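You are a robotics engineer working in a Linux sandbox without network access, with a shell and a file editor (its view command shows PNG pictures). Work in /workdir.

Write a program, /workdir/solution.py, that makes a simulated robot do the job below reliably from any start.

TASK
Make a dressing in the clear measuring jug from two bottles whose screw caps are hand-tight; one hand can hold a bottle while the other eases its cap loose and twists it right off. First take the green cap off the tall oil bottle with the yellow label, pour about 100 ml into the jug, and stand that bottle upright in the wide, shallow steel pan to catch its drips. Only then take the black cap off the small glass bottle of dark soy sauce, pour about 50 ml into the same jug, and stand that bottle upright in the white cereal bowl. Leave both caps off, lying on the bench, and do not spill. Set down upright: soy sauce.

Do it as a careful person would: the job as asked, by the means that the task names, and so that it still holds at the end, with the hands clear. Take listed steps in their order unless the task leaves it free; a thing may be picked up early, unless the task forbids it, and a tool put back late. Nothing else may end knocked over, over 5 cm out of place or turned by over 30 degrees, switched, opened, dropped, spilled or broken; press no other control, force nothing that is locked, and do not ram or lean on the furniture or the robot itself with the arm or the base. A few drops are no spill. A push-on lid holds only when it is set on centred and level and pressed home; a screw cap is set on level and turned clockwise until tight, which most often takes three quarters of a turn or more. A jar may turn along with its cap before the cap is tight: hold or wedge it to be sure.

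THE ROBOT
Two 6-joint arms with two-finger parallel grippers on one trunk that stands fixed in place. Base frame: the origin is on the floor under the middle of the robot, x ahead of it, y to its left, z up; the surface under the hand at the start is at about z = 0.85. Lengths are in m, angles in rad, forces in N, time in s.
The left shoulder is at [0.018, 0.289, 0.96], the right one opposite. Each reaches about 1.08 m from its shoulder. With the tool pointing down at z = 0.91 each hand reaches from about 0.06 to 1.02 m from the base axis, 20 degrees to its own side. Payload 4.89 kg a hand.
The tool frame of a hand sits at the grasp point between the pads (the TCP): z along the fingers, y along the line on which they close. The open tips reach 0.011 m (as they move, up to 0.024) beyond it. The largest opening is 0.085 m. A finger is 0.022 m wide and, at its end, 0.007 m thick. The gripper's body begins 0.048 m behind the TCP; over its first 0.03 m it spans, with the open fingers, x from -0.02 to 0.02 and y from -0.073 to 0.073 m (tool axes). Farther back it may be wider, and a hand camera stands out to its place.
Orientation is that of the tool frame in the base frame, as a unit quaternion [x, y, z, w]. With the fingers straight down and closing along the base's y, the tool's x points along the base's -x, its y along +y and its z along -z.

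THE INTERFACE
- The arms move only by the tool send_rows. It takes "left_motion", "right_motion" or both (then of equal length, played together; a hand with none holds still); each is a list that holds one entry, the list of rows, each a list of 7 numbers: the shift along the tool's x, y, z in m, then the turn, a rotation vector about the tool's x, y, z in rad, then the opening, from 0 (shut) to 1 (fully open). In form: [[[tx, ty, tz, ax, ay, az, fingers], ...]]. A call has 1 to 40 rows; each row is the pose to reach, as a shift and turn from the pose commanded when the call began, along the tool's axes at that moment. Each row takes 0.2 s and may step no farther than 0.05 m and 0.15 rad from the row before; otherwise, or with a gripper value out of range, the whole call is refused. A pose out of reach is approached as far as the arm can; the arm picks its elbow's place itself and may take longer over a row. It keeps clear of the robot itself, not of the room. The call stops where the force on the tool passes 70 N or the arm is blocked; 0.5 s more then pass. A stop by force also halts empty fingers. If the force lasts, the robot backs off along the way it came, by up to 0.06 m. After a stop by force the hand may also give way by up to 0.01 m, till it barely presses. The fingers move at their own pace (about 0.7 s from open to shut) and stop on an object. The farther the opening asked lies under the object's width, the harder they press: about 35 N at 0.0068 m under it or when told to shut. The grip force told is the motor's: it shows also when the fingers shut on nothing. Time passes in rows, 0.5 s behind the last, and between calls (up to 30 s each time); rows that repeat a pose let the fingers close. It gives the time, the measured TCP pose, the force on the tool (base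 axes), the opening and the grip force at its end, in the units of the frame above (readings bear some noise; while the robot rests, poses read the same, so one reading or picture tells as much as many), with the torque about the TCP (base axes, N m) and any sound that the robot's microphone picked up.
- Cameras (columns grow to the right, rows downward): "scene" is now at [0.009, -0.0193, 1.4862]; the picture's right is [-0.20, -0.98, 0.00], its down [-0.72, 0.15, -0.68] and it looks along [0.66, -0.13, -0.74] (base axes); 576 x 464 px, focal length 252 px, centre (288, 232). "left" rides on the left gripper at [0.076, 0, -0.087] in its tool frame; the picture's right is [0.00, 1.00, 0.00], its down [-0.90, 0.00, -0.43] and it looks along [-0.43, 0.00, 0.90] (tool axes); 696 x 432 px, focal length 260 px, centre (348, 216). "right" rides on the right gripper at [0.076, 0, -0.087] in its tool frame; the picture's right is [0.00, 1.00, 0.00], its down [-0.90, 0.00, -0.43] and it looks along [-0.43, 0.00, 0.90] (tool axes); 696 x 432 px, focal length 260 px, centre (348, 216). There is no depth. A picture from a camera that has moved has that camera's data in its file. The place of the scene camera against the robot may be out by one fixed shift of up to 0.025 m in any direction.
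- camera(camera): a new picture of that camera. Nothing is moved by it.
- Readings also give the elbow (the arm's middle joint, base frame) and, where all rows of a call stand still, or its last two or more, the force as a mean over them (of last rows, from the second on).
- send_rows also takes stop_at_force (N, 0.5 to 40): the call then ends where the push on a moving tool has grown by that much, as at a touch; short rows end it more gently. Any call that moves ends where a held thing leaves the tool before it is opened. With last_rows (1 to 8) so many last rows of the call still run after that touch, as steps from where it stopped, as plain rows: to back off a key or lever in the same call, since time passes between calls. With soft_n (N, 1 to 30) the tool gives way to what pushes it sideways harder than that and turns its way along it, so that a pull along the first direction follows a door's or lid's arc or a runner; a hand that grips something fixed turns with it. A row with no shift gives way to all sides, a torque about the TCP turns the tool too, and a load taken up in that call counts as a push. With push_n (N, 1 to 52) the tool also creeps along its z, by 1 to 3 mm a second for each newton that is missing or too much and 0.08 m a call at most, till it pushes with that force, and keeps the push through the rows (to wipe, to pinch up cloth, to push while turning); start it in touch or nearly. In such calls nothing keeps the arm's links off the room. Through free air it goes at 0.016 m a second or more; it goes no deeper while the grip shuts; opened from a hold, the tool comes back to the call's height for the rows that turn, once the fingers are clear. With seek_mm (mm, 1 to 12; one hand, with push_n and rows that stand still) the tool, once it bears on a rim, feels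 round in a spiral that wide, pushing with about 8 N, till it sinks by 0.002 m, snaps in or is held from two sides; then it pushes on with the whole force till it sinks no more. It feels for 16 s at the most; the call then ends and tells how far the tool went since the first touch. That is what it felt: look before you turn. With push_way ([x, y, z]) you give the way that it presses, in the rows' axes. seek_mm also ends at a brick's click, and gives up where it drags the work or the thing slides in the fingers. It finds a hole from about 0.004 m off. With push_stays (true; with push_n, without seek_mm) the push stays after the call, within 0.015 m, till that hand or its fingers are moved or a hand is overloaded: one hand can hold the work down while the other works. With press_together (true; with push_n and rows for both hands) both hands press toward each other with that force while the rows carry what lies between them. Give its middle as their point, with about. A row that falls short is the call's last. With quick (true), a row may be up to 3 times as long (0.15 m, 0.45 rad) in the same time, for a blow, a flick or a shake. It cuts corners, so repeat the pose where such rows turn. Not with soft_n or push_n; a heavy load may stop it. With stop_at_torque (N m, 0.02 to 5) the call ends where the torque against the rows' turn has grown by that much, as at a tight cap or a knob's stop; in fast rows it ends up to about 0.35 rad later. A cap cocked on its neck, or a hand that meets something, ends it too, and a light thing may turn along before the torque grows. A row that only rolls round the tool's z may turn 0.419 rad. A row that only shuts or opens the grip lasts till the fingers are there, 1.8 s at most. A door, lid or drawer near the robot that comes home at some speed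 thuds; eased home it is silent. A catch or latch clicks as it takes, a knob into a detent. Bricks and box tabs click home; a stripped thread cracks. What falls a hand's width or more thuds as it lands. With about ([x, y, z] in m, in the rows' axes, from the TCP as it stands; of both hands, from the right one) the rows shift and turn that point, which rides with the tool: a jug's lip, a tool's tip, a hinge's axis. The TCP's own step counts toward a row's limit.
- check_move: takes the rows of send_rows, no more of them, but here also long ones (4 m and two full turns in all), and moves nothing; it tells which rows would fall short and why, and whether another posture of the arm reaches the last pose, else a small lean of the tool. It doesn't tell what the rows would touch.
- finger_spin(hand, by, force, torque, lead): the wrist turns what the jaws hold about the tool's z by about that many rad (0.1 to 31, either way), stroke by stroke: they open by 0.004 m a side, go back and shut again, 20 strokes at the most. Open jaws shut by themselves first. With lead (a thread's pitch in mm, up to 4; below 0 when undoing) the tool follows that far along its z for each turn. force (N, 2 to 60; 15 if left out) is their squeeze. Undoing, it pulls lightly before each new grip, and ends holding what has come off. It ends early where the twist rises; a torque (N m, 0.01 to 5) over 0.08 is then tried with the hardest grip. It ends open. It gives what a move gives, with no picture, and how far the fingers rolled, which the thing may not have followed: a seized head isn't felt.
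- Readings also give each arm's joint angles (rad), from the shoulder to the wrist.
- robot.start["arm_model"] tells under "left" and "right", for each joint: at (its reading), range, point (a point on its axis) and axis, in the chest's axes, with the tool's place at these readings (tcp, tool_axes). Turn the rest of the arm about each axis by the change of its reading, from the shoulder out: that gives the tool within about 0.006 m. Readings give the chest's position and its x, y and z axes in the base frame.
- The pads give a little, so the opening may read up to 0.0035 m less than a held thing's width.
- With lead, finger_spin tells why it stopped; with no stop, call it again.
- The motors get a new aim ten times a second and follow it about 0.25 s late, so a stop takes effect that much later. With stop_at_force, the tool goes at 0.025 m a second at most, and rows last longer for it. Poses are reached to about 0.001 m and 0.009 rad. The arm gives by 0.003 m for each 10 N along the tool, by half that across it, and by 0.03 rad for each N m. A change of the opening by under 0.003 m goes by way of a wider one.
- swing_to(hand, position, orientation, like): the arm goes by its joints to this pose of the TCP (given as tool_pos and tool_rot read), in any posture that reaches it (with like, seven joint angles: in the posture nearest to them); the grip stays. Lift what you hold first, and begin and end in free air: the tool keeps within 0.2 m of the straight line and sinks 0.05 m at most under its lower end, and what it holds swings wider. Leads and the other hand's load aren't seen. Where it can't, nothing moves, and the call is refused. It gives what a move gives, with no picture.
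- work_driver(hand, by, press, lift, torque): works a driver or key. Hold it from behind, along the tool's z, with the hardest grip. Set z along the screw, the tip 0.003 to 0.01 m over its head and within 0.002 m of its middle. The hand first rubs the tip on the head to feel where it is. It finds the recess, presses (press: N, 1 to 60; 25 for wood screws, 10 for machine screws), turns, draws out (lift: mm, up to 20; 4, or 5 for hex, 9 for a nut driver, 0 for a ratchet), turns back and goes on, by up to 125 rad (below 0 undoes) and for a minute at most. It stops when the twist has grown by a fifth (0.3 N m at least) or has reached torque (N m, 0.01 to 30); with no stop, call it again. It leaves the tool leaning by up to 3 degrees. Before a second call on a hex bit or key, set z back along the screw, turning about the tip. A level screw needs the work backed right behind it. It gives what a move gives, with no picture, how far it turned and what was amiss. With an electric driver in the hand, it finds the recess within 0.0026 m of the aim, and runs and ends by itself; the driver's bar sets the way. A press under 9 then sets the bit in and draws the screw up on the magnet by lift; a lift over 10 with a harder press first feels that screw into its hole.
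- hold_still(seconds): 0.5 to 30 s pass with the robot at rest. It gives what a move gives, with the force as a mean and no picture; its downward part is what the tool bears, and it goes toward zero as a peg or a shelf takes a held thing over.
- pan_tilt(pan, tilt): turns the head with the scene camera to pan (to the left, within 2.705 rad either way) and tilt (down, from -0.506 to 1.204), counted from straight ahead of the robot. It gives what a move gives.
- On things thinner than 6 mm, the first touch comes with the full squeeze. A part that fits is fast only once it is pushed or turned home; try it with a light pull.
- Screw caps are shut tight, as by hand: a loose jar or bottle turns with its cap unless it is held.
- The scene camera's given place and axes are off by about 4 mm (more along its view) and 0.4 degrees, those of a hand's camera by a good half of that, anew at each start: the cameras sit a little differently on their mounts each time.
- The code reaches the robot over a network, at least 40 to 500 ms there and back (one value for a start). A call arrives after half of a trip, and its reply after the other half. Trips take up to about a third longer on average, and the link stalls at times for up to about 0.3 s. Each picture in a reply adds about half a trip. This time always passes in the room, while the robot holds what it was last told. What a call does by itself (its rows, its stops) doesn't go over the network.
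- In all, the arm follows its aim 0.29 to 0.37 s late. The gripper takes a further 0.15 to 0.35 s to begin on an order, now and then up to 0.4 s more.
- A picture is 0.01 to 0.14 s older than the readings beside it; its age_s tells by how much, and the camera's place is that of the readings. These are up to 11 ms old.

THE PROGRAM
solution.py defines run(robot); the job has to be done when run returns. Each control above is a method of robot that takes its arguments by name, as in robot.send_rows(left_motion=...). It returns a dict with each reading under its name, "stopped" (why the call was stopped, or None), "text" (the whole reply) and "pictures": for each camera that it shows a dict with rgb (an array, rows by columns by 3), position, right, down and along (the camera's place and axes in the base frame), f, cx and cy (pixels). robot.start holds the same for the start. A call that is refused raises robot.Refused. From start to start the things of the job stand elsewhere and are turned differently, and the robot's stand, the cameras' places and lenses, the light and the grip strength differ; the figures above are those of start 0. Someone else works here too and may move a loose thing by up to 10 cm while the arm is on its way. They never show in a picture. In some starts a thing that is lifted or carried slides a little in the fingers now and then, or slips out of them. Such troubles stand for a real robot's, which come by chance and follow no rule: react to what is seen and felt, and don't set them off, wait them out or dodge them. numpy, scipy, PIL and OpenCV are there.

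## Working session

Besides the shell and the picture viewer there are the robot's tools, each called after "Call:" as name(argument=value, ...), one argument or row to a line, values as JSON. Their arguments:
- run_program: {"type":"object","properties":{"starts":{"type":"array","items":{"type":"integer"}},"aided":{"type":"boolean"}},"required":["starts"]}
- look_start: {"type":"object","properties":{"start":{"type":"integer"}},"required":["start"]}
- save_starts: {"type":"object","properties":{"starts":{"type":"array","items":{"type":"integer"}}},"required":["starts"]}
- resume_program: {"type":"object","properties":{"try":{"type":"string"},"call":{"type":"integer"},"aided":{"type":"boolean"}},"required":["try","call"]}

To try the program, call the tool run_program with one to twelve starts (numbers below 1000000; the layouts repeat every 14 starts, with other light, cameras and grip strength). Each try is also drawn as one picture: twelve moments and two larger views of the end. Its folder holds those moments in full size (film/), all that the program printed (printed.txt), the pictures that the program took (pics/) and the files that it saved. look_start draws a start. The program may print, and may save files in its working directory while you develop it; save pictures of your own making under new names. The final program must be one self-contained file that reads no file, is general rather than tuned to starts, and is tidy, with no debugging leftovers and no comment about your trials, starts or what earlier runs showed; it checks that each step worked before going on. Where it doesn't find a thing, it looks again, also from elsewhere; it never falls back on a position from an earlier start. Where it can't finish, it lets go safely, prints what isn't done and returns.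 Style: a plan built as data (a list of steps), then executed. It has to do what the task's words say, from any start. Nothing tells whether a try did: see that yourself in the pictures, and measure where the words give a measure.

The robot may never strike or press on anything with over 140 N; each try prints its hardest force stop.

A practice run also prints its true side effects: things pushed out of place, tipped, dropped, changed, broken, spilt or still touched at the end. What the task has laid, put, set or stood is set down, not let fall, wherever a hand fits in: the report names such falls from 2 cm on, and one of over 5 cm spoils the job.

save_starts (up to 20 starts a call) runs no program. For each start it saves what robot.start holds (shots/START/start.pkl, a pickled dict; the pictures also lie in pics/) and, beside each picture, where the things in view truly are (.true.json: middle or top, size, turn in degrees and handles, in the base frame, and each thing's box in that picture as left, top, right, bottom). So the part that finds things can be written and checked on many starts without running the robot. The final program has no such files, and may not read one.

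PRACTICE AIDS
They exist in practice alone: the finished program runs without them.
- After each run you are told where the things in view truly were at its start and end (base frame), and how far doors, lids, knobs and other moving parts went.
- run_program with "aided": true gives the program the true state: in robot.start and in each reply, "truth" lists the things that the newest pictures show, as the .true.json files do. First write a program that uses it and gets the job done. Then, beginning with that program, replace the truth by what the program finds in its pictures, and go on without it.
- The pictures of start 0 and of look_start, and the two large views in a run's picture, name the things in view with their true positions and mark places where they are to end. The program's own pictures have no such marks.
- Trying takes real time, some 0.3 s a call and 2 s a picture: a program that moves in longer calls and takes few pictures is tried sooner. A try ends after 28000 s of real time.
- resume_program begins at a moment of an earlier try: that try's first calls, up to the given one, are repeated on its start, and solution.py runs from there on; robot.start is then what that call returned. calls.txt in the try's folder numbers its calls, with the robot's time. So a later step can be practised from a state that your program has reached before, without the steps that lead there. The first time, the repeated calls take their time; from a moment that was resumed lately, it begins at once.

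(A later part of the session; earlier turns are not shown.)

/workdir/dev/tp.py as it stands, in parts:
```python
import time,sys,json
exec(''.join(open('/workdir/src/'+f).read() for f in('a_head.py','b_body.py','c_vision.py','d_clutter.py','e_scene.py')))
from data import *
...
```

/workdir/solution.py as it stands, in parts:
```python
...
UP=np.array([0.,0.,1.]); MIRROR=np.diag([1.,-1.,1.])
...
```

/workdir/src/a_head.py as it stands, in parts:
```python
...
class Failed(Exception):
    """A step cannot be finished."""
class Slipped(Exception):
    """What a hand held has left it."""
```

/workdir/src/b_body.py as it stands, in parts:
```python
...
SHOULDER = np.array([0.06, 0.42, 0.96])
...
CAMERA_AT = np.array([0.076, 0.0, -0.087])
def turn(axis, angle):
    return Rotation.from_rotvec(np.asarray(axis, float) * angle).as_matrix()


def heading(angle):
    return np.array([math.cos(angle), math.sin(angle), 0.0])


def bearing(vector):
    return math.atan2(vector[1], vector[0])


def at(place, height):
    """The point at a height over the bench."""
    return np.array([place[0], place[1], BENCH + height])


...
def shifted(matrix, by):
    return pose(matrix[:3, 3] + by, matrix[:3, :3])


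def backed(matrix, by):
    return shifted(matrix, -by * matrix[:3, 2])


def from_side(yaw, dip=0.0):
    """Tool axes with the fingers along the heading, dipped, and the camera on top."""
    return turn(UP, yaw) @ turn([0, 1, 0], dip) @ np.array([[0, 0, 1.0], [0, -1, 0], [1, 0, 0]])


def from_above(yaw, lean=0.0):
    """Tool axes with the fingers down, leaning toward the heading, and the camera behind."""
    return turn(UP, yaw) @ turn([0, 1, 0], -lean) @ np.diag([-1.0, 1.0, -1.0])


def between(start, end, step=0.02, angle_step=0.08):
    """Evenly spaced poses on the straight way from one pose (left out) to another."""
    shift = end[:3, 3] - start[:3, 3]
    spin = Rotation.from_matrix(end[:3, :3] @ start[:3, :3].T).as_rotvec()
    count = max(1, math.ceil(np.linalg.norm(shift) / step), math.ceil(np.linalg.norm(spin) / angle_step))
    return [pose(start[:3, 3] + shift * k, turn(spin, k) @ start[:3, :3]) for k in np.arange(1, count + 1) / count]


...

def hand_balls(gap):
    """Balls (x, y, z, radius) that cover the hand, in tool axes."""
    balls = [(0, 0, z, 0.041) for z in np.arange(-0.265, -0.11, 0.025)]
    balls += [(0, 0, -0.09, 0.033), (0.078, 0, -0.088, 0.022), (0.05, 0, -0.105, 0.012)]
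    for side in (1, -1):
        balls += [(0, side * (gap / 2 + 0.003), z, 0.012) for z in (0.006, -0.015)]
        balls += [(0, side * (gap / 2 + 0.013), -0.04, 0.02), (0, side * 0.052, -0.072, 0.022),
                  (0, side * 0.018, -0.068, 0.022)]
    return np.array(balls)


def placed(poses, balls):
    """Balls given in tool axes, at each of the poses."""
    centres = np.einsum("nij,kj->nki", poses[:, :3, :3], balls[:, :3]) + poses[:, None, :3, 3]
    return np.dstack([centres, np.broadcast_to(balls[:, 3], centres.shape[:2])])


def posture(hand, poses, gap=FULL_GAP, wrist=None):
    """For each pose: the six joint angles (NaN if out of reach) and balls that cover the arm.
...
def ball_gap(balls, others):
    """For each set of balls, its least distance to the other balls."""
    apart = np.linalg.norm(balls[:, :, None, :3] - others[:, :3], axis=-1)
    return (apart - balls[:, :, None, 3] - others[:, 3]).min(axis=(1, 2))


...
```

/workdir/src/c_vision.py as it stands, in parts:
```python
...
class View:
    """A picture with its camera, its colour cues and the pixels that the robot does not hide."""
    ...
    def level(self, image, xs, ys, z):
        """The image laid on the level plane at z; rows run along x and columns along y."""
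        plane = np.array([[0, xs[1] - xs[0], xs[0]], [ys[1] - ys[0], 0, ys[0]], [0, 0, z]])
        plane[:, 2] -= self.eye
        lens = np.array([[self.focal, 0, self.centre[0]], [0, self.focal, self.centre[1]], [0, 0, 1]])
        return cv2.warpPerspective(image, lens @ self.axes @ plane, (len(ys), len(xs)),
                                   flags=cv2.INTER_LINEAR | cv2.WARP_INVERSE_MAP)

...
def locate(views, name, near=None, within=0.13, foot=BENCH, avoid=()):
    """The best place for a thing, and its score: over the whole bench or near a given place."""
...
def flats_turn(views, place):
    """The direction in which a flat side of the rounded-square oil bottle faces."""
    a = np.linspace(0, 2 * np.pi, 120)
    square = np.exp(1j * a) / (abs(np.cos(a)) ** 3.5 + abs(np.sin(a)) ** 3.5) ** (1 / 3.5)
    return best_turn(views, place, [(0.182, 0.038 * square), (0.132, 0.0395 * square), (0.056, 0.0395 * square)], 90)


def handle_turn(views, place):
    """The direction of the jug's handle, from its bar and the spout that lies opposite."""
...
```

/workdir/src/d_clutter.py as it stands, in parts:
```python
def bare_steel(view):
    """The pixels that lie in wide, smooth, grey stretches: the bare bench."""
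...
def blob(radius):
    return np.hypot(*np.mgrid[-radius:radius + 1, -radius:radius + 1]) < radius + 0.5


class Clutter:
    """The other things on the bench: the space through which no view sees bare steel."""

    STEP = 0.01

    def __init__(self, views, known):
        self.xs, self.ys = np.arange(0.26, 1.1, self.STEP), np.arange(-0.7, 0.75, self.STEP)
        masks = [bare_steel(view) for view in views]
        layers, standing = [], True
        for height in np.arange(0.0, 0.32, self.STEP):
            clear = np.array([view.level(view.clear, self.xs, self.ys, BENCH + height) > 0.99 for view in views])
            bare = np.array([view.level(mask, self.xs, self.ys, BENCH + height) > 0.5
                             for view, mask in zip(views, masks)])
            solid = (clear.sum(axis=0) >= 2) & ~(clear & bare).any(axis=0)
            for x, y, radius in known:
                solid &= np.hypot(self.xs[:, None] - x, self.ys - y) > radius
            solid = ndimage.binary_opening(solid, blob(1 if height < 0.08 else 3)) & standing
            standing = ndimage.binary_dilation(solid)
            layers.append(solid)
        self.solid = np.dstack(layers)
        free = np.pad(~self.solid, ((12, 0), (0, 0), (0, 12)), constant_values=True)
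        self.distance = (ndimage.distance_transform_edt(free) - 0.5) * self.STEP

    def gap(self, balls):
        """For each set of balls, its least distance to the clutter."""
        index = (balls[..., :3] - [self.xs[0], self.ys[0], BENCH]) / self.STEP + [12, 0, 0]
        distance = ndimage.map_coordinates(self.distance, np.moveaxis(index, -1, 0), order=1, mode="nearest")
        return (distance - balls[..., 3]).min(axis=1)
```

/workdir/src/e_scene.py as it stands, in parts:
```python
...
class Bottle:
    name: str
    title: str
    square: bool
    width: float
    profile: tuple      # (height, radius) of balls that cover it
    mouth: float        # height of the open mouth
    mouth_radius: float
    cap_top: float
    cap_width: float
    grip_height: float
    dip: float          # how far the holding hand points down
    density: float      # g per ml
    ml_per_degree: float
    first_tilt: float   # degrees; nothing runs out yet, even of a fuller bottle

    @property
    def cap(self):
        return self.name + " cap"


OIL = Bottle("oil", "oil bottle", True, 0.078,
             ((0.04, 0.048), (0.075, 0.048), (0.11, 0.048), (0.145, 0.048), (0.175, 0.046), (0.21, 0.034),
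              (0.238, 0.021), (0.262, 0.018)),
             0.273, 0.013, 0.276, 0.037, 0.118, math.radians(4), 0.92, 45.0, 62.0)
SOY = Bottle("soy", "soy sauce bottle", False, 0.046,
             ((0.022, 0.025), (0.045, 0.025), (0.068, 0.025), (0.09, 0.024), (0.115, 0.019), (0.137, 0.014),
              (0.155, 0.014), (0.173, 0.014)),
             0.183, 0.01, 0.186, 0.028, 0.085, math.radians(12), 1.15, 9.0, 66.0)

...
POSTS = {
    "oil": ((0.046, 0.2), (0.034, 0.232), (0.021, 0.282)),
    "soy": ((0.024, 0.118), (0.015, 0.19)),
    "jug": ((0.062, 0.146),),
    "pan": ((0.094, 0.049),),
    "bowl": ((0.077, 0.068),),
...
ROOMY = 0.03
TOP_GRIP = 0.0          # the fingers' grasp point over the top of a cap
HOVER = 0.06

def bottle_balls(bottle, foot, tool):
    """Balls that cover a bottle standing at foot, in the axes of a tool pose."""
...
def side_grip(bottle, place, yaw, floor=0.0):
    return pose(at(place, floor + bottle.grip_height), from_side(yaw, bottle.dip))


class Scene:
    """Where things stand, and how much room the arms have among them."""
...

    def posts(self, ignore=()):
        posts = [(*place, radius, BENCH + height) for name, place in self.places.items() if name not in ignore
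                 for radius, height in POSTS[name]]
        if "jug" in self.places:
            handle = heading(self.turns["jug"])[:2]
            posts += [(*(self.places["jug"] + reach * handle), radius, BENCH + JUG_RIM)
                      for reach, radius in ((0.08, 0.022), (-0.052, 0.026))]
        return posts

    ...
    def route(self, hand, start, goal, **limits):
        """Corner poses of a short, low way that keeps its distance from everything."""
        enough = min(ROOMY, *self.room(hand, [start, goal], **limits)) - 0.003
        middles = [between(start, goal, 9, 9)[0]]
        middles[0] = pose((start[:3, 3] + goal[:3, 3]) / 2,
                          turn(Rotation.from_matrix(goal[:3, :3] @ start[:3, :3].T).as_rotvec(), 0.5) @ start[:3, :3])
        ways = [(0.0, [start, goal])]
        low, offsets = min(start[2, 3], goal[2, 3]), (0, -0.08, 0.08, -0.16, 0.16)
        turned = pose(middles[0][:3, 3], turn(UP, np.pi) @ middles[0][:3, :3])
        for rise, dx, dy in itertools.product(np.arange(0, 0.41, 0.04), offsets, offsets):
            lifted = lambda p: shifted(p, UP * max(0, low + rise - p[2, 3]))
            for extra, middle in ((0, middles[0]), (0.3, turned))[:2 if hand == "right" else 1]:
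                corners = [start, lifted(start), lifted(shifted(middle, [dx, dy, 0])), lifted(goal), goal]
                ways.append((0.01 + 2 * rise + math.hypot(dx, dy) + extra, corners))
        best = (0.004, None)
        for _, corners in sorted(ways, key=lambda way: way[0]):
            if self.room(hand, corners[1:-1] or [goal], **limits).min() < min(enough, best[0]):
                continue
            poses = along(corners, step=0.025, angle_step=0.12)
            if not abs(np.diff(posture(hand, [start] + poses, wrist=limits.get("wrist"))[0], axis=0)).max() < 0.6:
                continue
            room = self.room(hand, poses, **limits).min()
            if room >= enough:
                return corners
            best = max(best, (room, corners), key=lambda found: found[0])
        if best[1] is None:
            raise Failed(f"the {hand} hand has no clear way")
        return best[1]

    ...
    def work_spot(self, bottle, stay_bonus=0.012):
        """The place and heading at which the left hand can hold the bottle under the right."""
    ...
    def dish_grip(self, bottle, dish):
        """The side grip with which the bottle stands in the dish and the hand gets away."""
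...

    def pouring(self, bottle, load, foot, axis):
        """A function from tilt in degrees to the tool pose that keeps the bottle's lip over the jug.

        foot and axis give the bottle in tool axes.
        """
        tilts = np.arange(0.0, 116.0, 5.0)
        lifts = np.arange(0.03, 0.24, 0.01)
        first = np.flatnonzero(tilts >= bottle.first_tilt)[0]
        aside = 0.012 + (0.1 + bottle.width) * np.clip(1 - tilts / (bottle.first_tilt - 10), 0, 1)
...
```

```bash
cd /workdir/src; python3 - <<'E'
s=open('d_clutter.py').read()
s=s[:s.index("class Clutter:")]+'''class Clutter:
    """The other things on the bench: the space through which no view sees bare steel."""

    STEP, BORDER = 0.01, 12

    def __init__(self, views):
        self.xs, self.ys = np.arange(0.26, 1.1, self.STEP), np.arange(-0.7, 0.75, self.STEP)
        masks = [bare_steel(view) for view in views]
        layers = []
        for z in BENCH + np.arange(0.0, 0.32, self.STEP):
            clear = np.array([view.level(view.clear, self.xs, self.ys, z) > 0.99 for view in views])
            bare = np.array([view.level(mask, self.xs, self.ys, z) > 0.5 for view, mask in zip(views, masks)])
            layers.append((clear.sum(axis=0) >= 2) & ~(clear & bare).any(axis=0))
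        self.solid = np.array(layers)
        self.distance = None

    def leave_out(self, place, radius):
        """Clear the space round a thing that is known by name."""
        self.solid &= np.hypot(self.xs[:, None] - place[0], self.ys - place[1]) > radius
        self.distance = None

    def gap(self, balls):
        """For each set of balls, its least distance to the clutter."""
        if self.distance is None:
            standing = True
            for k, layer in enumerate(self.solid):
                self.solid[k] = ndimage.binary_opening(layer, blob(1 if k < 8 else 3)) & standing
                standing = ndimage.binary_dilation(self.solid[k])
            free = np.pad(~self.solid, ((0, self.BORDER), (self.BORDER, 0), (0, 0)), constant_values=True)
            self.distance = (ndimage.distance_transform_edt(free) - 0.5) * self.STEP
        x, y, z = np.moveaxis((balls[..., :3] - [self.xs[0], self.ys[0], BENCH]) / self.STEP, -1, 0)
        distance = ndimage.map_coordinates(self.distance, [z, x + self.BORDER, y], order=1, mode="nearest")
        return (distance - balls[..., 3]).min(axis=1)


'''
open('d_clutter.py','w').write(s)
s=open('e_scene.py').read()
s=s.replace("TOP_GRIP = 0.0          # the fingers' grasp point over the top of a cap\n","")
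s=s.replace('''        middles = [between(start, goal, 9, 9)[0]]
        middles[0] = pose((start[:3, 3] + goal[:3, 3]) / 2,
                          turn(Rotation.from_matrix(goal[:3, :3] @ start[:3, :3].T).as_rotvec(), 0.5) @ start[:3, :3])
''','''        halfway = blend(start, goal, [0.5])[0]
''').replace("middles[0]","halfway")
s=s.replace('''    def posts(self''','''    def put(self, name, place):
        self.places[name] = np.array(place[:2])
        if self.clutter:
            self.clutter.leave_out(place, POSTS[name][0][0] + (0.055 if name == "jug" else 0.03))

    def posts(self''')
open('e_scene.py','w').write(s)
s=open('b_body.py').read()
a=s.index("def between(");b=s.index("def hand_balls")
s=s[:a]+'''def blend(start, end, shares):
    """Poses at the given shares of the straight way from one pose to another."""
    shift = end[:3, 3] - start[:3, 3]
    spin = Rotation.from_matrix(end[:3, :3] @ start[:3, :3].T).as_rotvec()
    return [pose(start[:3, 3] + shift * k, turn(spin, k) @ start[:3, :3]) for k in shares]


def along(corners, step, angle_step, eased=False):
    """Poses from the first corner (left out) to the last; eased, they slow down at each corner."""
    poses = []
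    for start, end in zip(corners, corners[1:]):
        angle = Rotation.from_matrix(end[:3, :3] @ start[:3, :3].T).magnitude()
        steps = max(np.linalg.norm(end[:3, 3] - start[:3, 3]) / step, angle / angle_step)
        if steps > 1e-4:
            count = math.ceil(steps + (2 if eased else 0))
            speeds = np.minimum(np.minimum(np.arange(count), np.arange(count)[::-1]) + 1, 3 if eased else 1)
            poses += blend(start, end, np.cumsum(speeds) / speeds.sum())
    return poses or [corners[-1]]


'''+s[b:]
open('b_body.py','w').write(s)
E
cat > f_rig.py <<'E'
# ---------------------------------------------------------------- the robot's controls

OTHER = {"left": "right", "right": "left"}


class Rig:
    """The robot in terms of base-frame poses; it knows what each hand holds."""

    def __init__(self, robot):
        self.robot = robot
        self.state = dict(robot.start)
        self.opening = {"left": 1.0, "right": 1.0}
        self.held = {"left": None, "right": None}       # (name, width, balls in tool axes)

    def note(self, reply):
        self.state.update(reply)
        return reply

    def pose(self, hand):
        return pose(self.state[hand + "_tool_pos"], Rotation.from_quat(self.state[hand + "_tool_rot"]).as_matrix())

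    def gap(self, hand):
        return self.state[hand + "_finger_gap"]

    def wrist(self, hand):
        return 1 if self.state[hand + "_joint angles"][5] > 0 else -1

    def balls(self, hand):
        """Balls that cover the arm and what it holds."""
        tool = self.pose(hand)[None]
        balls = posture(hand, tool, self.gap(hand), self.wrist(hand))[1][0]
        return np.vstack([balls, placed(tool, self.held[hand][2])[0]]) if self.held[hand] else balls

    def check_hold(self):
        for hand, held in self.held.items():
            if held and self.gap(hand) < 0.6 * held[1]:
                self.held[hand] = None
                raise Slipped(f"the {held[0]} has slipped out of the {hand} hand")

    def follow(self, hand, poses, **options):
        """Send the poses as rows; tell why the motion was stopped, if it was."""
        while len(poses):
            local = np.linalg.inv(self.pose(hand)) @ np.array(poses[:40])
            spins = Rotation.from_matrix(local[:, :3, :3]).as_rotvec()
            count = int(np.argmax(np.append(np.linalg.norm(spins, axis=1) > 2.8, True)))
            rows = np.c_[local[:, :3, 3], spins, np.full(len(local), self.opening[hand])][:count]
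            reply = self.note(self.robot.send_rows(**{hand + "_motion": [rows.tolist()]}, **options))
            self.check_hold()
            if reply["stopped"]:
                return reply["stopped"]
            poses = poses[count:]
        return None

    def move(self, hand, *corners, step=0.035, angle_step=0.12):
        """Go through free air; the arm must get there."""
        stopped = self.follow(hand, along([self.pose(hand), *corners], step, angle_step, eased=True))
        if stopped or np.linalg.norm(self.pose(hand)[:3, 3] - corners[-1][:3, 3]) > 0.012:
            raise Failed(f"the {hand} arm did not get through: {stopped or 'it fell short'}")

    def feel(self, hand, goal, force, step=0.003):
        """Creep toward a pose; tell whether something was touched on the way."""
        return self.follow(hand, along([self.pose(hand), goal], step, 0.03), stop_at_force=force) is not None

    def fingers(self, hand, gap):
        """Set the fingers to a gap, or shut them with 0; tell the gap that they come to."""
        if gap:
            self.held[hand] = None
        self.opening[hand] = min(1.0, gap / FULL_GAP)
        for _ in range(2):
            self.note(self.robot.send_rows(**{hand + "_motion": [[[0.0] * 6 + [self.opening[hand]]]]}))
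            if gap == 0 and self.state[hand + "_gripper_force"] > 15 or self.gap(hand) > gap - 0.003 > 0:
                break
        return self.gap(hand)

    def force(self, hand, seconds):
        """The mean force on a hand at rest."""
        reply = self.note(self.robot.hold_still(seconds=seconds))
        self.check_hold()
        return np.array(reply[hand + "_mean force"])

    def view(self, hand):
        picture = self.robot.camera(camera=hand)["pictures"][hand]
        hidden = self.balls(OTHER[hand])
        if self.held[hand]:
            hidden = np.vstack([hidden, placed(self.pose(hand)[None], self.held[hand][2])[0]])
        return View(picture, hidden)

    def swing(self, hand, goal):
        joints = np.insert(posture(hand, goal)[0][0], 2, 0.0)
        self.note(self.robot.swing_to(hand=hand, position=goal[:3, 3].tolist(), like=joints.tolist(),
                                      orientation=Rotation.from_matrix(goal[:3, :3]).as_quat().tolist()))


E
cat > g_dose.py <<'E'
# ---------------------------------------------------------------- dosing by weight


class Dose:
    """How much has run out of a bottle, judged from the noisy weights felt while it is tilted.

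    Many guesses of the tilt at which it starts to run and of how freely it runs are carried
    along; each is believed as far as it explains all the weighings so far.
    """

    NOISE = 0.17        # N, of a one-second mean
    GUESSES = 40000

    def __init__(self, bottle, clock):
        random = np.random.default_rng(0)
        self.newton_per_ml = bottle.density * 9.81e-3
        self.onset = random.uniform(bottle.first_tilt, 108, self.GUESSES)
        self.slope = bottle.ml_per_degree * np.exp(random.normal(0, 0.25, self.GUESSES))
        self.ease = bottle.ease * np.exp(random.normal(0, 0.7, self.GUESSES))
        self.out = np.zeros(self.GUESSES)
        self.sums = np.zeros((3, self.GUESSES))
        self.belief = np.full(self.GUESSES, 1 / self.GUESSES)
        self.clock = clock

    def after(self, tilt, seconds):
        """The amounts out after a while at a tilt."""
        head = np.maximum(self.slope * (tilt - self.onset) - self.out, 0)
        return self.out + head - head / (1 + 0.5 * self.ease * np.sqrt(head) * seconds) ** 2

    def advance(self, tilt, clock):
        self.out, self.clock = self.after(tilt, clock - self.clock), clock

    def weigh(self, tilt, clock, seconds, weight):
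        """Take in a mean weight over the seconds up to the clock."""
        self.advance(tilt, max(self.clock, clock - seconds))
        full = weight + self.newton_per_ml * self.after(tilt, seconds / 2)
        self.advance(tilt, clock)
        self.sums += seconds * np.array([full ** 0, full, full ** 2])
        misfit = (self.sums[2] - self.sums[1] ** 2 / self.sums[0]) / self.NOISE ** 2
        self.belief = np.exp(-0.5 * (misfit - misfit.min()))
        self.belief /= self.belief.sum()

    def amount(self):
        return float(self.belief @ self.out)

    def next_tilt(self, tilt, target, seconds, stride):
        """The steepest next tilt at which the pour stays gentle and cannot well pass the target."""
        for change in stride * np.array([1, 0.6, 0.3, 0.15, 0, -0.15, -0.3, -0.6]):
            out = self.after(tilt + change, seconds)
            if self.belief @ ((out > 1.12 * target) | (out - self.out > 0.35 * target)) < 0.01:
                break
        return tilt + change


E
python3 - <<'E'
s=open('e_scene.py').read()
s=s.replace("    ml_per_degree: float\n","    ml_per_degree: float\n    ease: float         # ml a second that run out with 1 ml standing over the lip\n")
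s=s.replace("0.92, 45.0, 62.0","0.92, 45.0, 0.009, 62.0").replace("1.15, 9.0, 66.0","1.15, 9.0, 0.1, 66.0")
s=s.replace('''    def pouring(''','''    def cap_spot(self, near, yaw, others):
        """The pose in which the right hand lays a cap on a free part of the bench."""
        front = min(0.34, *(place[0] for place in self.places.values()))
        spots = np.array(list(itertools.product(np.arange(front, 0.66, 0.025), np.arange(-0.45, 0.3, 0.025))))
        poses = np.array([pose(at(spot, 0.06), from_above(yaw)) for spot in spots])
        room = self.room("right", poses, 0.06, others=others)
        from_things = np.min([np.linalg.norm(spots - place, axis=1) - POSTS[name][0][0]
                              for name, place in self.places.items()], axis=0)
        merit = np.minimum(room, 0.04) + 0.3 * np.minimum(from_things, 0.11) - 0.05 * np.linalg.norm(spots - near, axis=1)
        return poses[merit.argmax()]

    def viewpoints(self, point, start, others):
        """Poses from which the right camera sees a point from above, the best first."""
        poses, merits = [], []
        for yaw, slant, far in itertools.product(np.radians(np.arange(-90, 151, 30)), (0.0, 0.25, 0.5, 0.75),
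                                                 (0.28, 0.36, 0.46, 0.58)):
            sight = math.sin(slant) * heading(yaw) - math.cos(slant) * UP
            axes = from_above(yaw, max(0.0, slant - 0.15))
            poses.append(pose(point - far * sight - axes @ CAMERA_AT, axes))
            ray = point - np.linspace(0.02, far, 14)[:, None] * sight
            ray = np.c_[ray, np.zeros(len(ray))][None]
            unhidden = min(ball_gap(ray, others)[0], 0.07)
            merits.append(4 * unhidden - 0.5 * far - 0.1 * slant - 0.02 * abs(yaw - 0.5)
                          - 0.1 * np.linalg.norm(poses[-1][:3, 3] - start[:3, 3]))
        poses = np.array(poses)
        fit = (self.room("right", poses, others=others) > 0.045) & (poses[:, 2, 3] > BENCH + 0.22)
        return poses[fit][np.argsort(-np.array(merits)[fit])]

    def pouring(''')
open('e_scene.py','w').write(s)
E
cat > h_job.py <<'E'
# ---------------------------------------------------------------- the steps

SURVEY = (("right", (0.36, -0.27, 1.32), 0.0), ("left", (0.33, 0.2, 1.32), 0.0), ("left", (0.5, 0.53, 1.33), 0.1),
          ("right", (0.46, -0.04, 1.32), 0.0), ("right", (0.62, -0.3, 1.3), 0.1), ("left", (0.7, 0.22, 1.3), 0.2))
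REST = {"left": pose((0.56, 0.42, 1.33), from_side(0.0, 0.3)), "right": pose((0.42, -0.4, 1.28), from_above(0.3))}
SURE = {"oil": 0.36, "soy": 0.36, "jug": 0.3, "pan": 0.38, "bowl": 0.48}


def cap_grip(bottle, place, yaw, lean=0.0):
    return backed(pose(at(place, bottle.cap_top - 0.009), from_above(yaw, lean)), 0.013)


class Job:
    def __init__(self, robot):
        self.rig = Rig(robot)
        self.scene = Scene()
        self.hold_yaw = 0.0
        self.in_hand = None         # the held bottle's foot and axis, in the left tool's axes

    # -- getting about

    def limits(self, hand):
        held = self.rig.held[hand]
        return dict(gap=self.rig.gap(hand), load=held[2] if held else None, ignore=[held[0]] if held else [],
                    others=self.rig.balls(OTHER[hand]), wrist=self.rig.wrist(hand))

    def travel(self, hand, goal):
        corners = self.scene.route(hand, self.rig.pose(hand), goal, **self.limits(hand))
        gentle = dict(step=0.02, angle_step=0.08) if self.rig.held[hand] else {}
        self.rig.move(hand, *corners[1:], **gentle)

    def rise(self, hand, by):
        self.rig.move(hand, shifted(self.rig.pose(hand), UP * by), step=0.015)

    def set_down(self, hand, expected, force):
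        """Lower what the hand holds till it stands, starting a little over the expected pose."""
        self.rig.move(hand, shifted(expected, UP * 0.02), step=0.012)
        if not self.rig.feel(hand, shifted(expected, -UP * 0.02), force, step=0.002):
            raise Failed("nothing was felt under the hand")

    # -- looking

    def survey(self):
        """Find everything from above, then turn the left wrist over for its side grips."""
        views = []
        for hand, position, lean in SURVEY:
            self.travel(hand, pose(position, from_above(0.0, lean)))
            views.append(self.rig.view(hand))
        self.scene.clutter = Clutter(views)
        for name in ("oil", "bowl", "soy", "pan", "jug"):
            taken = [(place, POSTS[other][0][0] + 0.02) for other, place in self.scene.places.items()]
            place, score = locate(views, name, avoid=taken)
            self.scene.put(name, place)
        self.scene.turns["oil"] = flats_turn(views, self.scene.places["oil"])
        self.scene.turns["jug"] = handle_turn(views, self.scene.places["jug"])
        self.rig.swing("left", REST["left"])

    def look_at(self, name):
        """See anew where a thing stands, from as many sides as it takes."""
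        views, tried = [], []
        point = at(self.scene.places[name], 0.7 * POSTS[name][-1][1])
        taken = [(place, POSTS[other][0][0]) for other, place in self.scene.places.items()
                 if other != name and other not in [held[0] for held in self.rig.held.values() if held]]
        for goal in self.scene.viewpoints(point, self.rig.pose("right"), self.rig.balls("left")):
            if any(np.linalg.norm(goal[:3, 3] - other) < 0.12 for other in tried):
                continue
            tried.append(goal[:3, 3])
            self.travel("right", goal)
            views.append(self.rig.view("right"))
            place, score = locate(views, name, self.scene.places[name], avoid=taken)
            if score > SURE[name]:
                self.scene.put(name, place)
                return views
            if len(views) == 4:
                break
        raise Failed(f"the {name} is not to be seen")

    def sight_cap(self, bottle):
        """Centre on a cap from two opposite sides, so that the camera's own error cancels."""
        place = self.scene.places[bottle.name]
        facing = bearing(place - SHOULDER[:2] * [1, -1])
        views, found = [], []
        for yaw in (facing - np.pi / 2, facing + np.pi / 2):
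            self.travel("right", shifted(cap_grip(bottle, place, yaw), UP * HOVER))
            views.append(self.rig.view("right"))
            seen, score = locate(views[-1:], bottle.name, place, within=0.025)
            if score < SURE[bottle.name]:
                return False
            found.append(seen)
        self.scene.put(bottle.name, np.mean(found, axis=0))
        if bottle.square:
            self.scene.turns[bottle.name] = flats_turn(views, self.scene.places[bottle.name])
        return True

    # -- taking hold

    def pinch_cap(self, bottle, grip):
        """Come down round a cap and shut the fingers; tell whether they hold it."""
        rig, place = self.rig, self.scene.places[bottle.name]
        rig.opening["right"] = (bottle.cap_width + 0.036) / FULL_GAP
        self.travel("right", backed(grip, 0.045))
        if not rig.feel("right", grip, 5.0, step=0.005):
            if abs(rig.fingers("right", 0) - bottle.cap_width) < 0.005:
                rig.held["right"] = (bottle.name, bottle.cap_width, bottle_balls(bottle, at(place, 0), grip))
                return True
        self.let_go_of_top(bottle)
        return False

    def let_go_of_top(self, bottle):
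        self.rig.fingers("right", bottle.cap_width + 0.036)
        self.rig.move("right", backed(self.rig.pose("right"), 0.05))

    def shift(self, bottle, spot, spin):
        """Carry a capped bottle by its cap, just over the bench, and stand it at the spot, turned."""
        place = self.scene.places[bottle.name]
        facing = bearing(place - SHOULDER[:2] * [1, -1])
        for lean, off in itertools.product((0.0, 0.25, 0.45, 0.65), (0.0, -0.4, 0.4, -0.8, 0.8)):
            start, end = (cap_grip(bottle, p, facing + off + s, lean) for p, s in ((place, 0), (spot, spin)))
            poses = [start, end, backed(start, 0.06), backed(end, 0.06), shifted(start, UP * 0.05)]
            if self.scene.room("right", poses, ignore=[bottle.name], others=self.rig.balls("left")).min() > 0.015:
                break
        else:
            raise Failed(f"the {bottle.title} is out of reach")
        if not self.pinch_cap(bottle, start):
            return
        self.rise("right", 0.02)
        self.travel("right", shifted(end, UP * 0.02))
        self.scene.put(bottle.name, spot)
        self.set_down("right", end, 2.5)
        self.scene.turns[bottle.name] = self.scene.turns.get(bottle.name, 0) + spin
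        self.let_go_of_top(bottle)

    def steady(self, bottle):
        """Bring the bottle to where both hands have room, and steady it by its cap."""
        for attempt in range(6):
            views = self.look_at(bottle.name)
            if bottle.square:
                self.scene.turns[bottle.name] = flats_turn(views, self.scene.places[bottle.name])
            spot, yaw, _ = self.scene.work_spot(bottle, 0.012 + 0.01 * attempt)
            if np.any(spot != self.scene.places[bottle.name]) or bottle.square and abs(
                    quarter(yaw - self.scene.turns[bottle.name])) > 1e-6:
                self.shift(bottle, spot, quarter(yaw - self.scene.turns[bottle.name]) if bottle.square else 0.0)
                if np.any(spot != self.scene.places[bottle.name]):
                    continue
            if not self.sight_cap(bottle):
                continue
            self.hold_yaw = yaw + (quarter(self.scene.turns[bottle.name] - yaw) if bottle.square else 0.0)
            if self.pinch_cap(bottle, cap_grip(bottle, self.scene.places[bottle.name], self.hold_yaw)):
                return
        raise Failed(f"the cap of the {bottle.title} could not be gripped")

    def hold(self, bottle):
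        """Take the steadied bottle round its body with the left hand."""
        rig, place = self.rig, self.scene.places[bottle.name]
        grip = side_grip(bottle, place, self.hold_yaw)
        self.travel("left", backed(grip, 0.085))
        rig.move("left", backed(grip, 0.055))
        if rig.feel("left", grip, 5.0, step=0.005):
            raise Failed(f"the left hand touched the {bottle.title}")
        rig.move("left", grip)
        if abs(rig.fingers("left", 0) - bottle.width) > 0.006:
            raise Failed(f"the left hand does not hold the {bottle.title}")
        tool = rig.pose("left")
        rig.held["left"] = (bottle.name, bottle.width, bottle_balls(bottle, at(place, 0), tool))
        self.in_hand = ((at(place, 0) - tool[:3, 3]) @ tool[:3, :3], UP @ tool[:3, :3])

    def uncap(self, bottle):
        """Ease the cap loose, twist it off and lay it on the bench."""
        rig = self.rig
        rig.held["right"] = None
        for _ in range(4):
            reply = rig.note(rig.robot.finger_spin(hand="right", by=-12.0, force=30.0, torque=2.0, lead=-3.0))
            if "come off" in (reply["stopped"] or ""):
                break
        else:
            raise Failed(f"the cap of the {bottle.title} did not come off")
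        rig.held["right"] = (bottle.cap, bottle.cap_width, np.array([[0, 0, 0.008, 0.02]]))
        self.rise("right", 0.04)
        yaw = bearing(self.scene.places[bottle.name] - SHOULDER[:2] * [1, -1])
        over = self.scene.cap_spot(self.scene.places[bottle.name], yaw, rig.balls("left"))
        self.travel("right", over)
        self.set_down("right", shifted(over, UP * (BENCH + 0.023 - over[2, 3])), 3.0)
        self.scene.put(bottle.cap, over[:2, 3])
        self.let_go_of_top(bottle)

    # -- pouring and putting away

    def pour(self, bottle, millilitres):
        rig, scene = self.rig, self.scene
        self.look_at("jug")
        self.rise("left", 0.03)
        tool = scene.pouring(bottle, rig.held["left"][2], *self.in_hand)
        self.clear_for_left([tool(tilt) for tilt in range(0, 111, 10)])
        self.travel("left", tool(0))
        self.look_at("jug")
        tool = scene.pouring(bottle, rig.held["left"][2], *self.in_hand)
        self.clear_for_left([tool(tilt) for tilt in range(0, 111, 10)])
        self.travel("left", tool(0))
        tilt = bottle.first_tilt
        self.tip(tool, 0, tilt)
        dose = Dose(bottle, rig.state["clock"])

        def weigh(seconds):
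            weight = -rig.force("left", seconds)[2]
            dose.weigh(tilt, rig.state["clock"], seconds, weight)

        weigh(30)
        while dose.amount() < 0.97 * millilitres and tilt < 112:
            new = dose.next_tilt(tilt, millilitres, 6.0, 2.5)
            dose.advance(tilt, rig.state["clock"] + 0.6)
            self.tip(tool, tilt, new)
            tilt = new
            weigh(4)
        dose.advance(tilt, rig.state["clock"] + 0.6)
        self.tip(tool, tilt, bottle.first_tilt)
        tilt = bottle.first_tilt
        weigh(30)
        self.tip(tool, tilt, 0)
        print(f"poured about {dose.amount():.0f} ml from the {bottle.title}")

    def tip(self, tool, start, end):
        count = max(1, math.ceil(abs(end - start) / 3))
        stopped = self.rig.follow("left", [tool(tilt) for tilt in np.linspace(start, end, count + 1)[1:]])
        if stopped:
            raise Failed(f"the bottle could not be tilted: {stopped}")

    def clear_for_left(self, poses):
        """Take the right hand away if it is near where the left arm is to go."""
        limits = self.limits("left")
        balls = posture("left", poses, limits["gap"])[1]
        if limits["load"] is not None:
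            balls = np.hstack([balls, placed(np.array(poses), limits["load"])])
        if ball_gap(balls, limits["others"]).min() < 0.04:
            self.travel("right", REST["right"])

    def stand(self, bottle, dish):
        rig, scene = self.rig, self.scene
        for _ in range(3):
            grip, _ = scene.dish_grip(bottle, dish)
            over = shifted(grip, UP * (POSTS[dish][0][1] + 0.035))
            self.clear_for_left(along([rig.pose("left"), over], 0.05, 0.2))
            self.travel("left", over)
            before = scene.places[dish]
            self.look_at(dish)
            if np.linalg.norm(scene.places[dish] - before) < 0.012:
                break
        grip = shifted(grip, [*(scene.places[dish] - before), 0])
        rig.move("left", shifted(grip, UP * (over[2, 3] - grip[2, 3])))
        self.set_down("left", grip, 2.5)
        scene.put(bottle.name, scene.places[dish])
        rig.fingers("left", FULL_GAP)
        rig.move("left", backed(rig.pose("left"), 0.085), step=0.015)
        self.travel("left", REST["left"])


def quarter(angle):
    """An angle brought within an eighth of a turn of zero by quarter turns."""
    return (angle + np.pi / 4) % (np.pi / 2) - np.pi / 4


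PLAN = [
    ("find the things", Job.survey, ()),
    ("steady the oil bottle", Job.steady, (OIL,)),
    ("hold the oil bottle", Job.hold, (OIL,)),
    ("take the green cap off", Job.uncap, (OIL,)),
    ("pour 100 ml of oil", Job.pour, (OIL, 100)),
    ("stand the oil bottle in the pan", Job.stand, (OIL, "pan")),
    ("steady the soy sauce bottle", Job.steady, (SOY,)),
    ("hold the soy sauce bottle", Job.hold, (SOY,)),
    ("take the black cap off", Job.uncap, (SOY,)),
    ("pour 50 ml of soy sauce", Job.pour, (SOY, 50)),
    ("stand the soy sauce bottle in the bowl", Job.stand, (SOY, "bowl")),
]


def run(robot):
    job = Job(robot)
    for number, (title, step, arguments) in enumerate(PLAN):
        try:
            step(job, *arguments)
        except (Failed, Slipped, robot.Refused) as trouble:
            print(f"stopped: {trouble}")
            print("not done: " + "; ".join(title for title, _, _ in PLAN[number:]))
            return
E
cat > ../dev/debug.py <<'E'


# ======== practice-only logging ========
import pickle as _pk, time as _time, builtins as _b
_LOG=open('log.txt','w'); _T={}; _S={'n':0,'clock':0,'views':[],'dose':[]}
def _log(*a): _b.print('%6.1f #%d'%(_S['clock'],_S['n']),*a,file=_LOG,flush=True)
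def _truth(things):
    for t in things or []:
        n=t['name']; c=np.array(t.get('centre',t.get('top',[0,0,0])),float); k=None
        if n=='sunflower oil bottle': k='oil'
        if n=='soy sauce bottle': k='soy'
        if n=='measuring jug': k='jug'; a=np.radians(t['yaw']); c[:2]-=0.0125*np.array([np.cos(a),np.sin(a)])
        if n=='shallow pan': k='pan'
        if n=='bowl': k='bowl'
        if n=='lid': k='oilcap' if max(t['size'][:2])>0.033 else 'soycap'
        if k:
            if k in _T and k in('jug','pan','bowl') and np.linalg.norm(_T[k][0]-c)>0.004: _log('   TRUTH MOVED',k,_T[k][0].round(3),c.round(3))
            _T[k]=(c,t.get('yaw'),t.get('tilt'),_S['n'])
class _Spy:
    def __init__(s,r): s._r=r; s.start=r.start; s.Refused=r.Refused; _truth(r.start.get('truth')); s.last=dict(r.start)
    def __getattr__(s,name):
        f=getattr(s._r,name)
        def call(**kw):
            try: r=f(**kw)
            except Exception as e: _log('   REFUSED',name,e); raise
            _S['n']+=1; _S['clock']=r.get('clock',_S['clock']); s.last.update(r)
            if name=='camera':
                _truth(r.get('truth')); _S['pic']=r['pictures'][kw['camera']]
                for h in('left','right'):
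                    held=_S['job'].rig.held[h]; k=held and held[0].replace(' ','')
                    if k in _T and _T[k][3]==_S['n']:
                        P=_S['job'].rig.pose(h); _log('   inhand',h,k,(((_T[k][0]-P[:3,3])@P[:3,:3])*1000).round(0),'tilt',_T[k][2])
            if name not in('camera','hold_still') and (r.get('stopped') or name=='finger_spin'):
                h=kw.get('hand') or ('left' if 'left_motion' in kw else 'right')
                _log('   stop',name,h,r[h+'_tool_pos'],r[h+'_force'],r[h+'_finger_gap'],str(r['stopped'])[:110],r.get('fingers rolled',''))
            for l in r.get('text','').split('\n'):
                if l and not l.startswith(('left','right','chest','head','clock','stopped','fingers rolled','strokes','hardest','stops so')): _log('   text:',l[:150])
            return r
        return call
def _wrap(cls,name,after=None,before=None):
    f=getattr(cls,name) if cls else globals()[name]
    def g(*a,**k):
        if before: before(*a,**k)
        t=_time.process_time(); r=f(*a,**k); _S['cpu']=_time.process_time()-t
        if after: after(r,*a,**k)
        return r
    setattr(cls,name,g) if cls else globals().__setitem__(name,g)
    return g
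def _loc(r,views,name,*a,**k):
    t=_T.get(name.replace('open ','').replace('filled ','').replace(' ',''))
    _log('   locate',name,len(views),r[0].round(3),'%.2f'%r[1],'err',None if t is None else ((r[0]-t[0][:2])*1000).round(1),'%.1fs'%_S['cpu'])
    _S['views'].append((name,[v._id for v in views],a,k,r,dict(_T)))
_wrap(None,'locate',_loc)
_wrap(None,'flats_turn',lambda r,*a:_log('   flats %.0f'%np.degrees(r),'oil' in _T and 'err %.0f'%((np.degrees(r)-_T['oil'][1]+45)%90-45)))
_wrap(None,'handle_turn',lambda r,*a:_log('   handle %.0f'%np.degrees(r),'jug' in _T and 'err %.0f'%((np.degrees(r)-_T['jug'][1]+180)%360-180)))
def _view(r,self,picture,hidden=(),*a,**k):
    self._id=_S['n']; _pk.dump((picture,hidden,dict(_T)),open('v%03d.pkl'%_S['n'],'wb'))
_wrap(View,'__init__',_view)
_wrap(Job,'__init__',lambda r,self,*a:_S.__setitem__('job',self))
_wrap(Scene,'work_spot',lambda r,s,b,*a,**k:_log('   spot',r[0].round(3),'%.0f room %.3f'%(np.degrees(r[1]),r[2])))
_wrap(Scene,'dish_grip',lambda r,*a,**k:_log('   dish %.0f room %.3f'%(np.degrees(bearing(r[0][:3,2])),r[1])))
_wrap(Scene,'route',lambda r,s,h,a,b,**k:_log('   route',h,b[:3,3].round(3),len(r),'top %.2f'%max(c[2,3] for c in r),'room %.3f'%s.room(h,along(r,.025,.12),**k).min(),'%.1fs'%_S['cpu']))
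_wrap(Rig,'fingers',lambda r,s,h,g:_log('   fingers',h,round(g,3),r,s.state[h+'_gripper_force'],s.state[h+'_force']))
def _weigh(r,s,tilt,clock,seconds,weight):
    _S['dose'].append((s.newton_per_ml,tilt,clock,seconds,weight)); _log('   dose %.2f %.0fs %.2f -> %.1f'%(tilt,seconds,weight,s.amount()))
_wrap(Dose,'weigh',_weigh)
_run=run
def run(robot):
    for i,(title,step,args) in enumerate(PLAN):
        PLAN[i]=(title,(lambda job,*a,step=step,title=title:(_log('STEP',title),step(job,*a))[1]),args)
    try: _run(_Spy(robot))
    finally: _pk.dump((_S['views'],_S['dose']),open('dbg.pkl','wb')); _log('END')
E
cat > ../dev/build.sh <<'E'
#!/bin/sh
cd /workdir; cat src/[a-z]_*.py > solution.py
[ "$1" = final ] || cat dev/debug.py >> solution.py
python3 -m py_compile solution.py && rm -rf __pycache__
E
chmod +x ../dev/build.sh; ../dev/build.sh
```

```text
(no output)
```

Call:
run_program(
  starts=[0],
  aided=true,
)

```text
start 0: the program ran to its end; ended at 766 s after 217 calls; force stops 0; side effects: none; picture: runs/009_start0/film.png
truly, at the start (base frame, m): sunflower oil bottle middle [0.569, -0.087, 0.986], turned 86.0 degrees; measuring jug middle [0.47, -0.26, 0.922], turned -83.0 degrees; shallow pan top [0.78, 0.045, 0.854], turned -87.0 degrees; soy sauce bottle middle [0.553, 0.14, 0.941], turned 24.0 degrees; bowl top [0.642, -0.261, 0.858], turned 179.0 degrees; lid middle [0.553, 0.14, 1.027], turned 24.0 degrees; lid middle [0.569, -0.087, 1.117], turned 86.0 degrees; used noodle cup middle [0.57, 0.31, 0.902], turned -90.0 degrees
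truly, at the end (base frame, m): sunflower oil bottle middle [0.777, 0.041, 0.99], turned 114.0 degrees; measuring jug middle [0.47, -0.26, 0.922], turned -83.0 degrees; shallow pan top [0.78, 0.045, 0.854], turned -88.0 degrees; soy sauce bottle middle [0.644, -0.264, 0.949], turned -25.0 degrees; bowl top [0.642, -0.261, 0.858], turned 179.0 degrees; cereal bowl middle [0.642, -0.261, 0.884], turned 179.0 degrees; rice cooker heat dial middle [0.773, -0.27, 0.902], turned to 210.0 degrees (shut 210.0, open 0.0); mug middle [0.68, -0.52, 0.897], turned -120.0 degrees; rice cooker lid middle [0.903, -0.27, 1.065], turned -90.0 degrees; spray bottle trigger middle [0.87, 0.437, 1.075], turned to -0.0 degrees (shut 0.0, open 20.0); lid middle [0.365, -0.075, 0.859], turned -55.0 degrees; mug middle [0.68, -0.65, 0.897], turned -70.0 degrees; lid middle [0.54, 0.0, 0.859], turned -85.0 degrees; rice cooker middle [0.903, -0.27, 0.945], turned -90.0 degrees; used noodle cup middle [0.57, 0.31, 0.902], turned -90.0 degrees
truly, parts that move: microwave power dial turns from 0 (shut) to 180 (open) degrees: 180 at the start, 180 to 180 on the way, 180 at the end; rice cooker heat dial turns from 210 (shut) to 0 (open) degrees: 210 at the start, 210 to 210 on the way, 210 at the end; spray bottle trigger turns from 0 (shut) to 20 (open) degrees: -0 at the start, -0 to -0 on the way, -0 at the end; left stock cupboard door turns from 0 (shut) to 108 (open) degrees: 0 at the start, 0 to 0 on the way, 0 at the end; kettle lid turns from 0 (shut) to 82 (open) degrees: -0 at the start, -0 to -0 on the way, -0 at the end; kettle switch turns from 0 (shut) to 14 (open) degrees: 0 at the start, 0 to 0 on the way, 0 at the end
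poured about 106 ml from the oil bottle
poured about 47 ml from the soy sauce bottle
```

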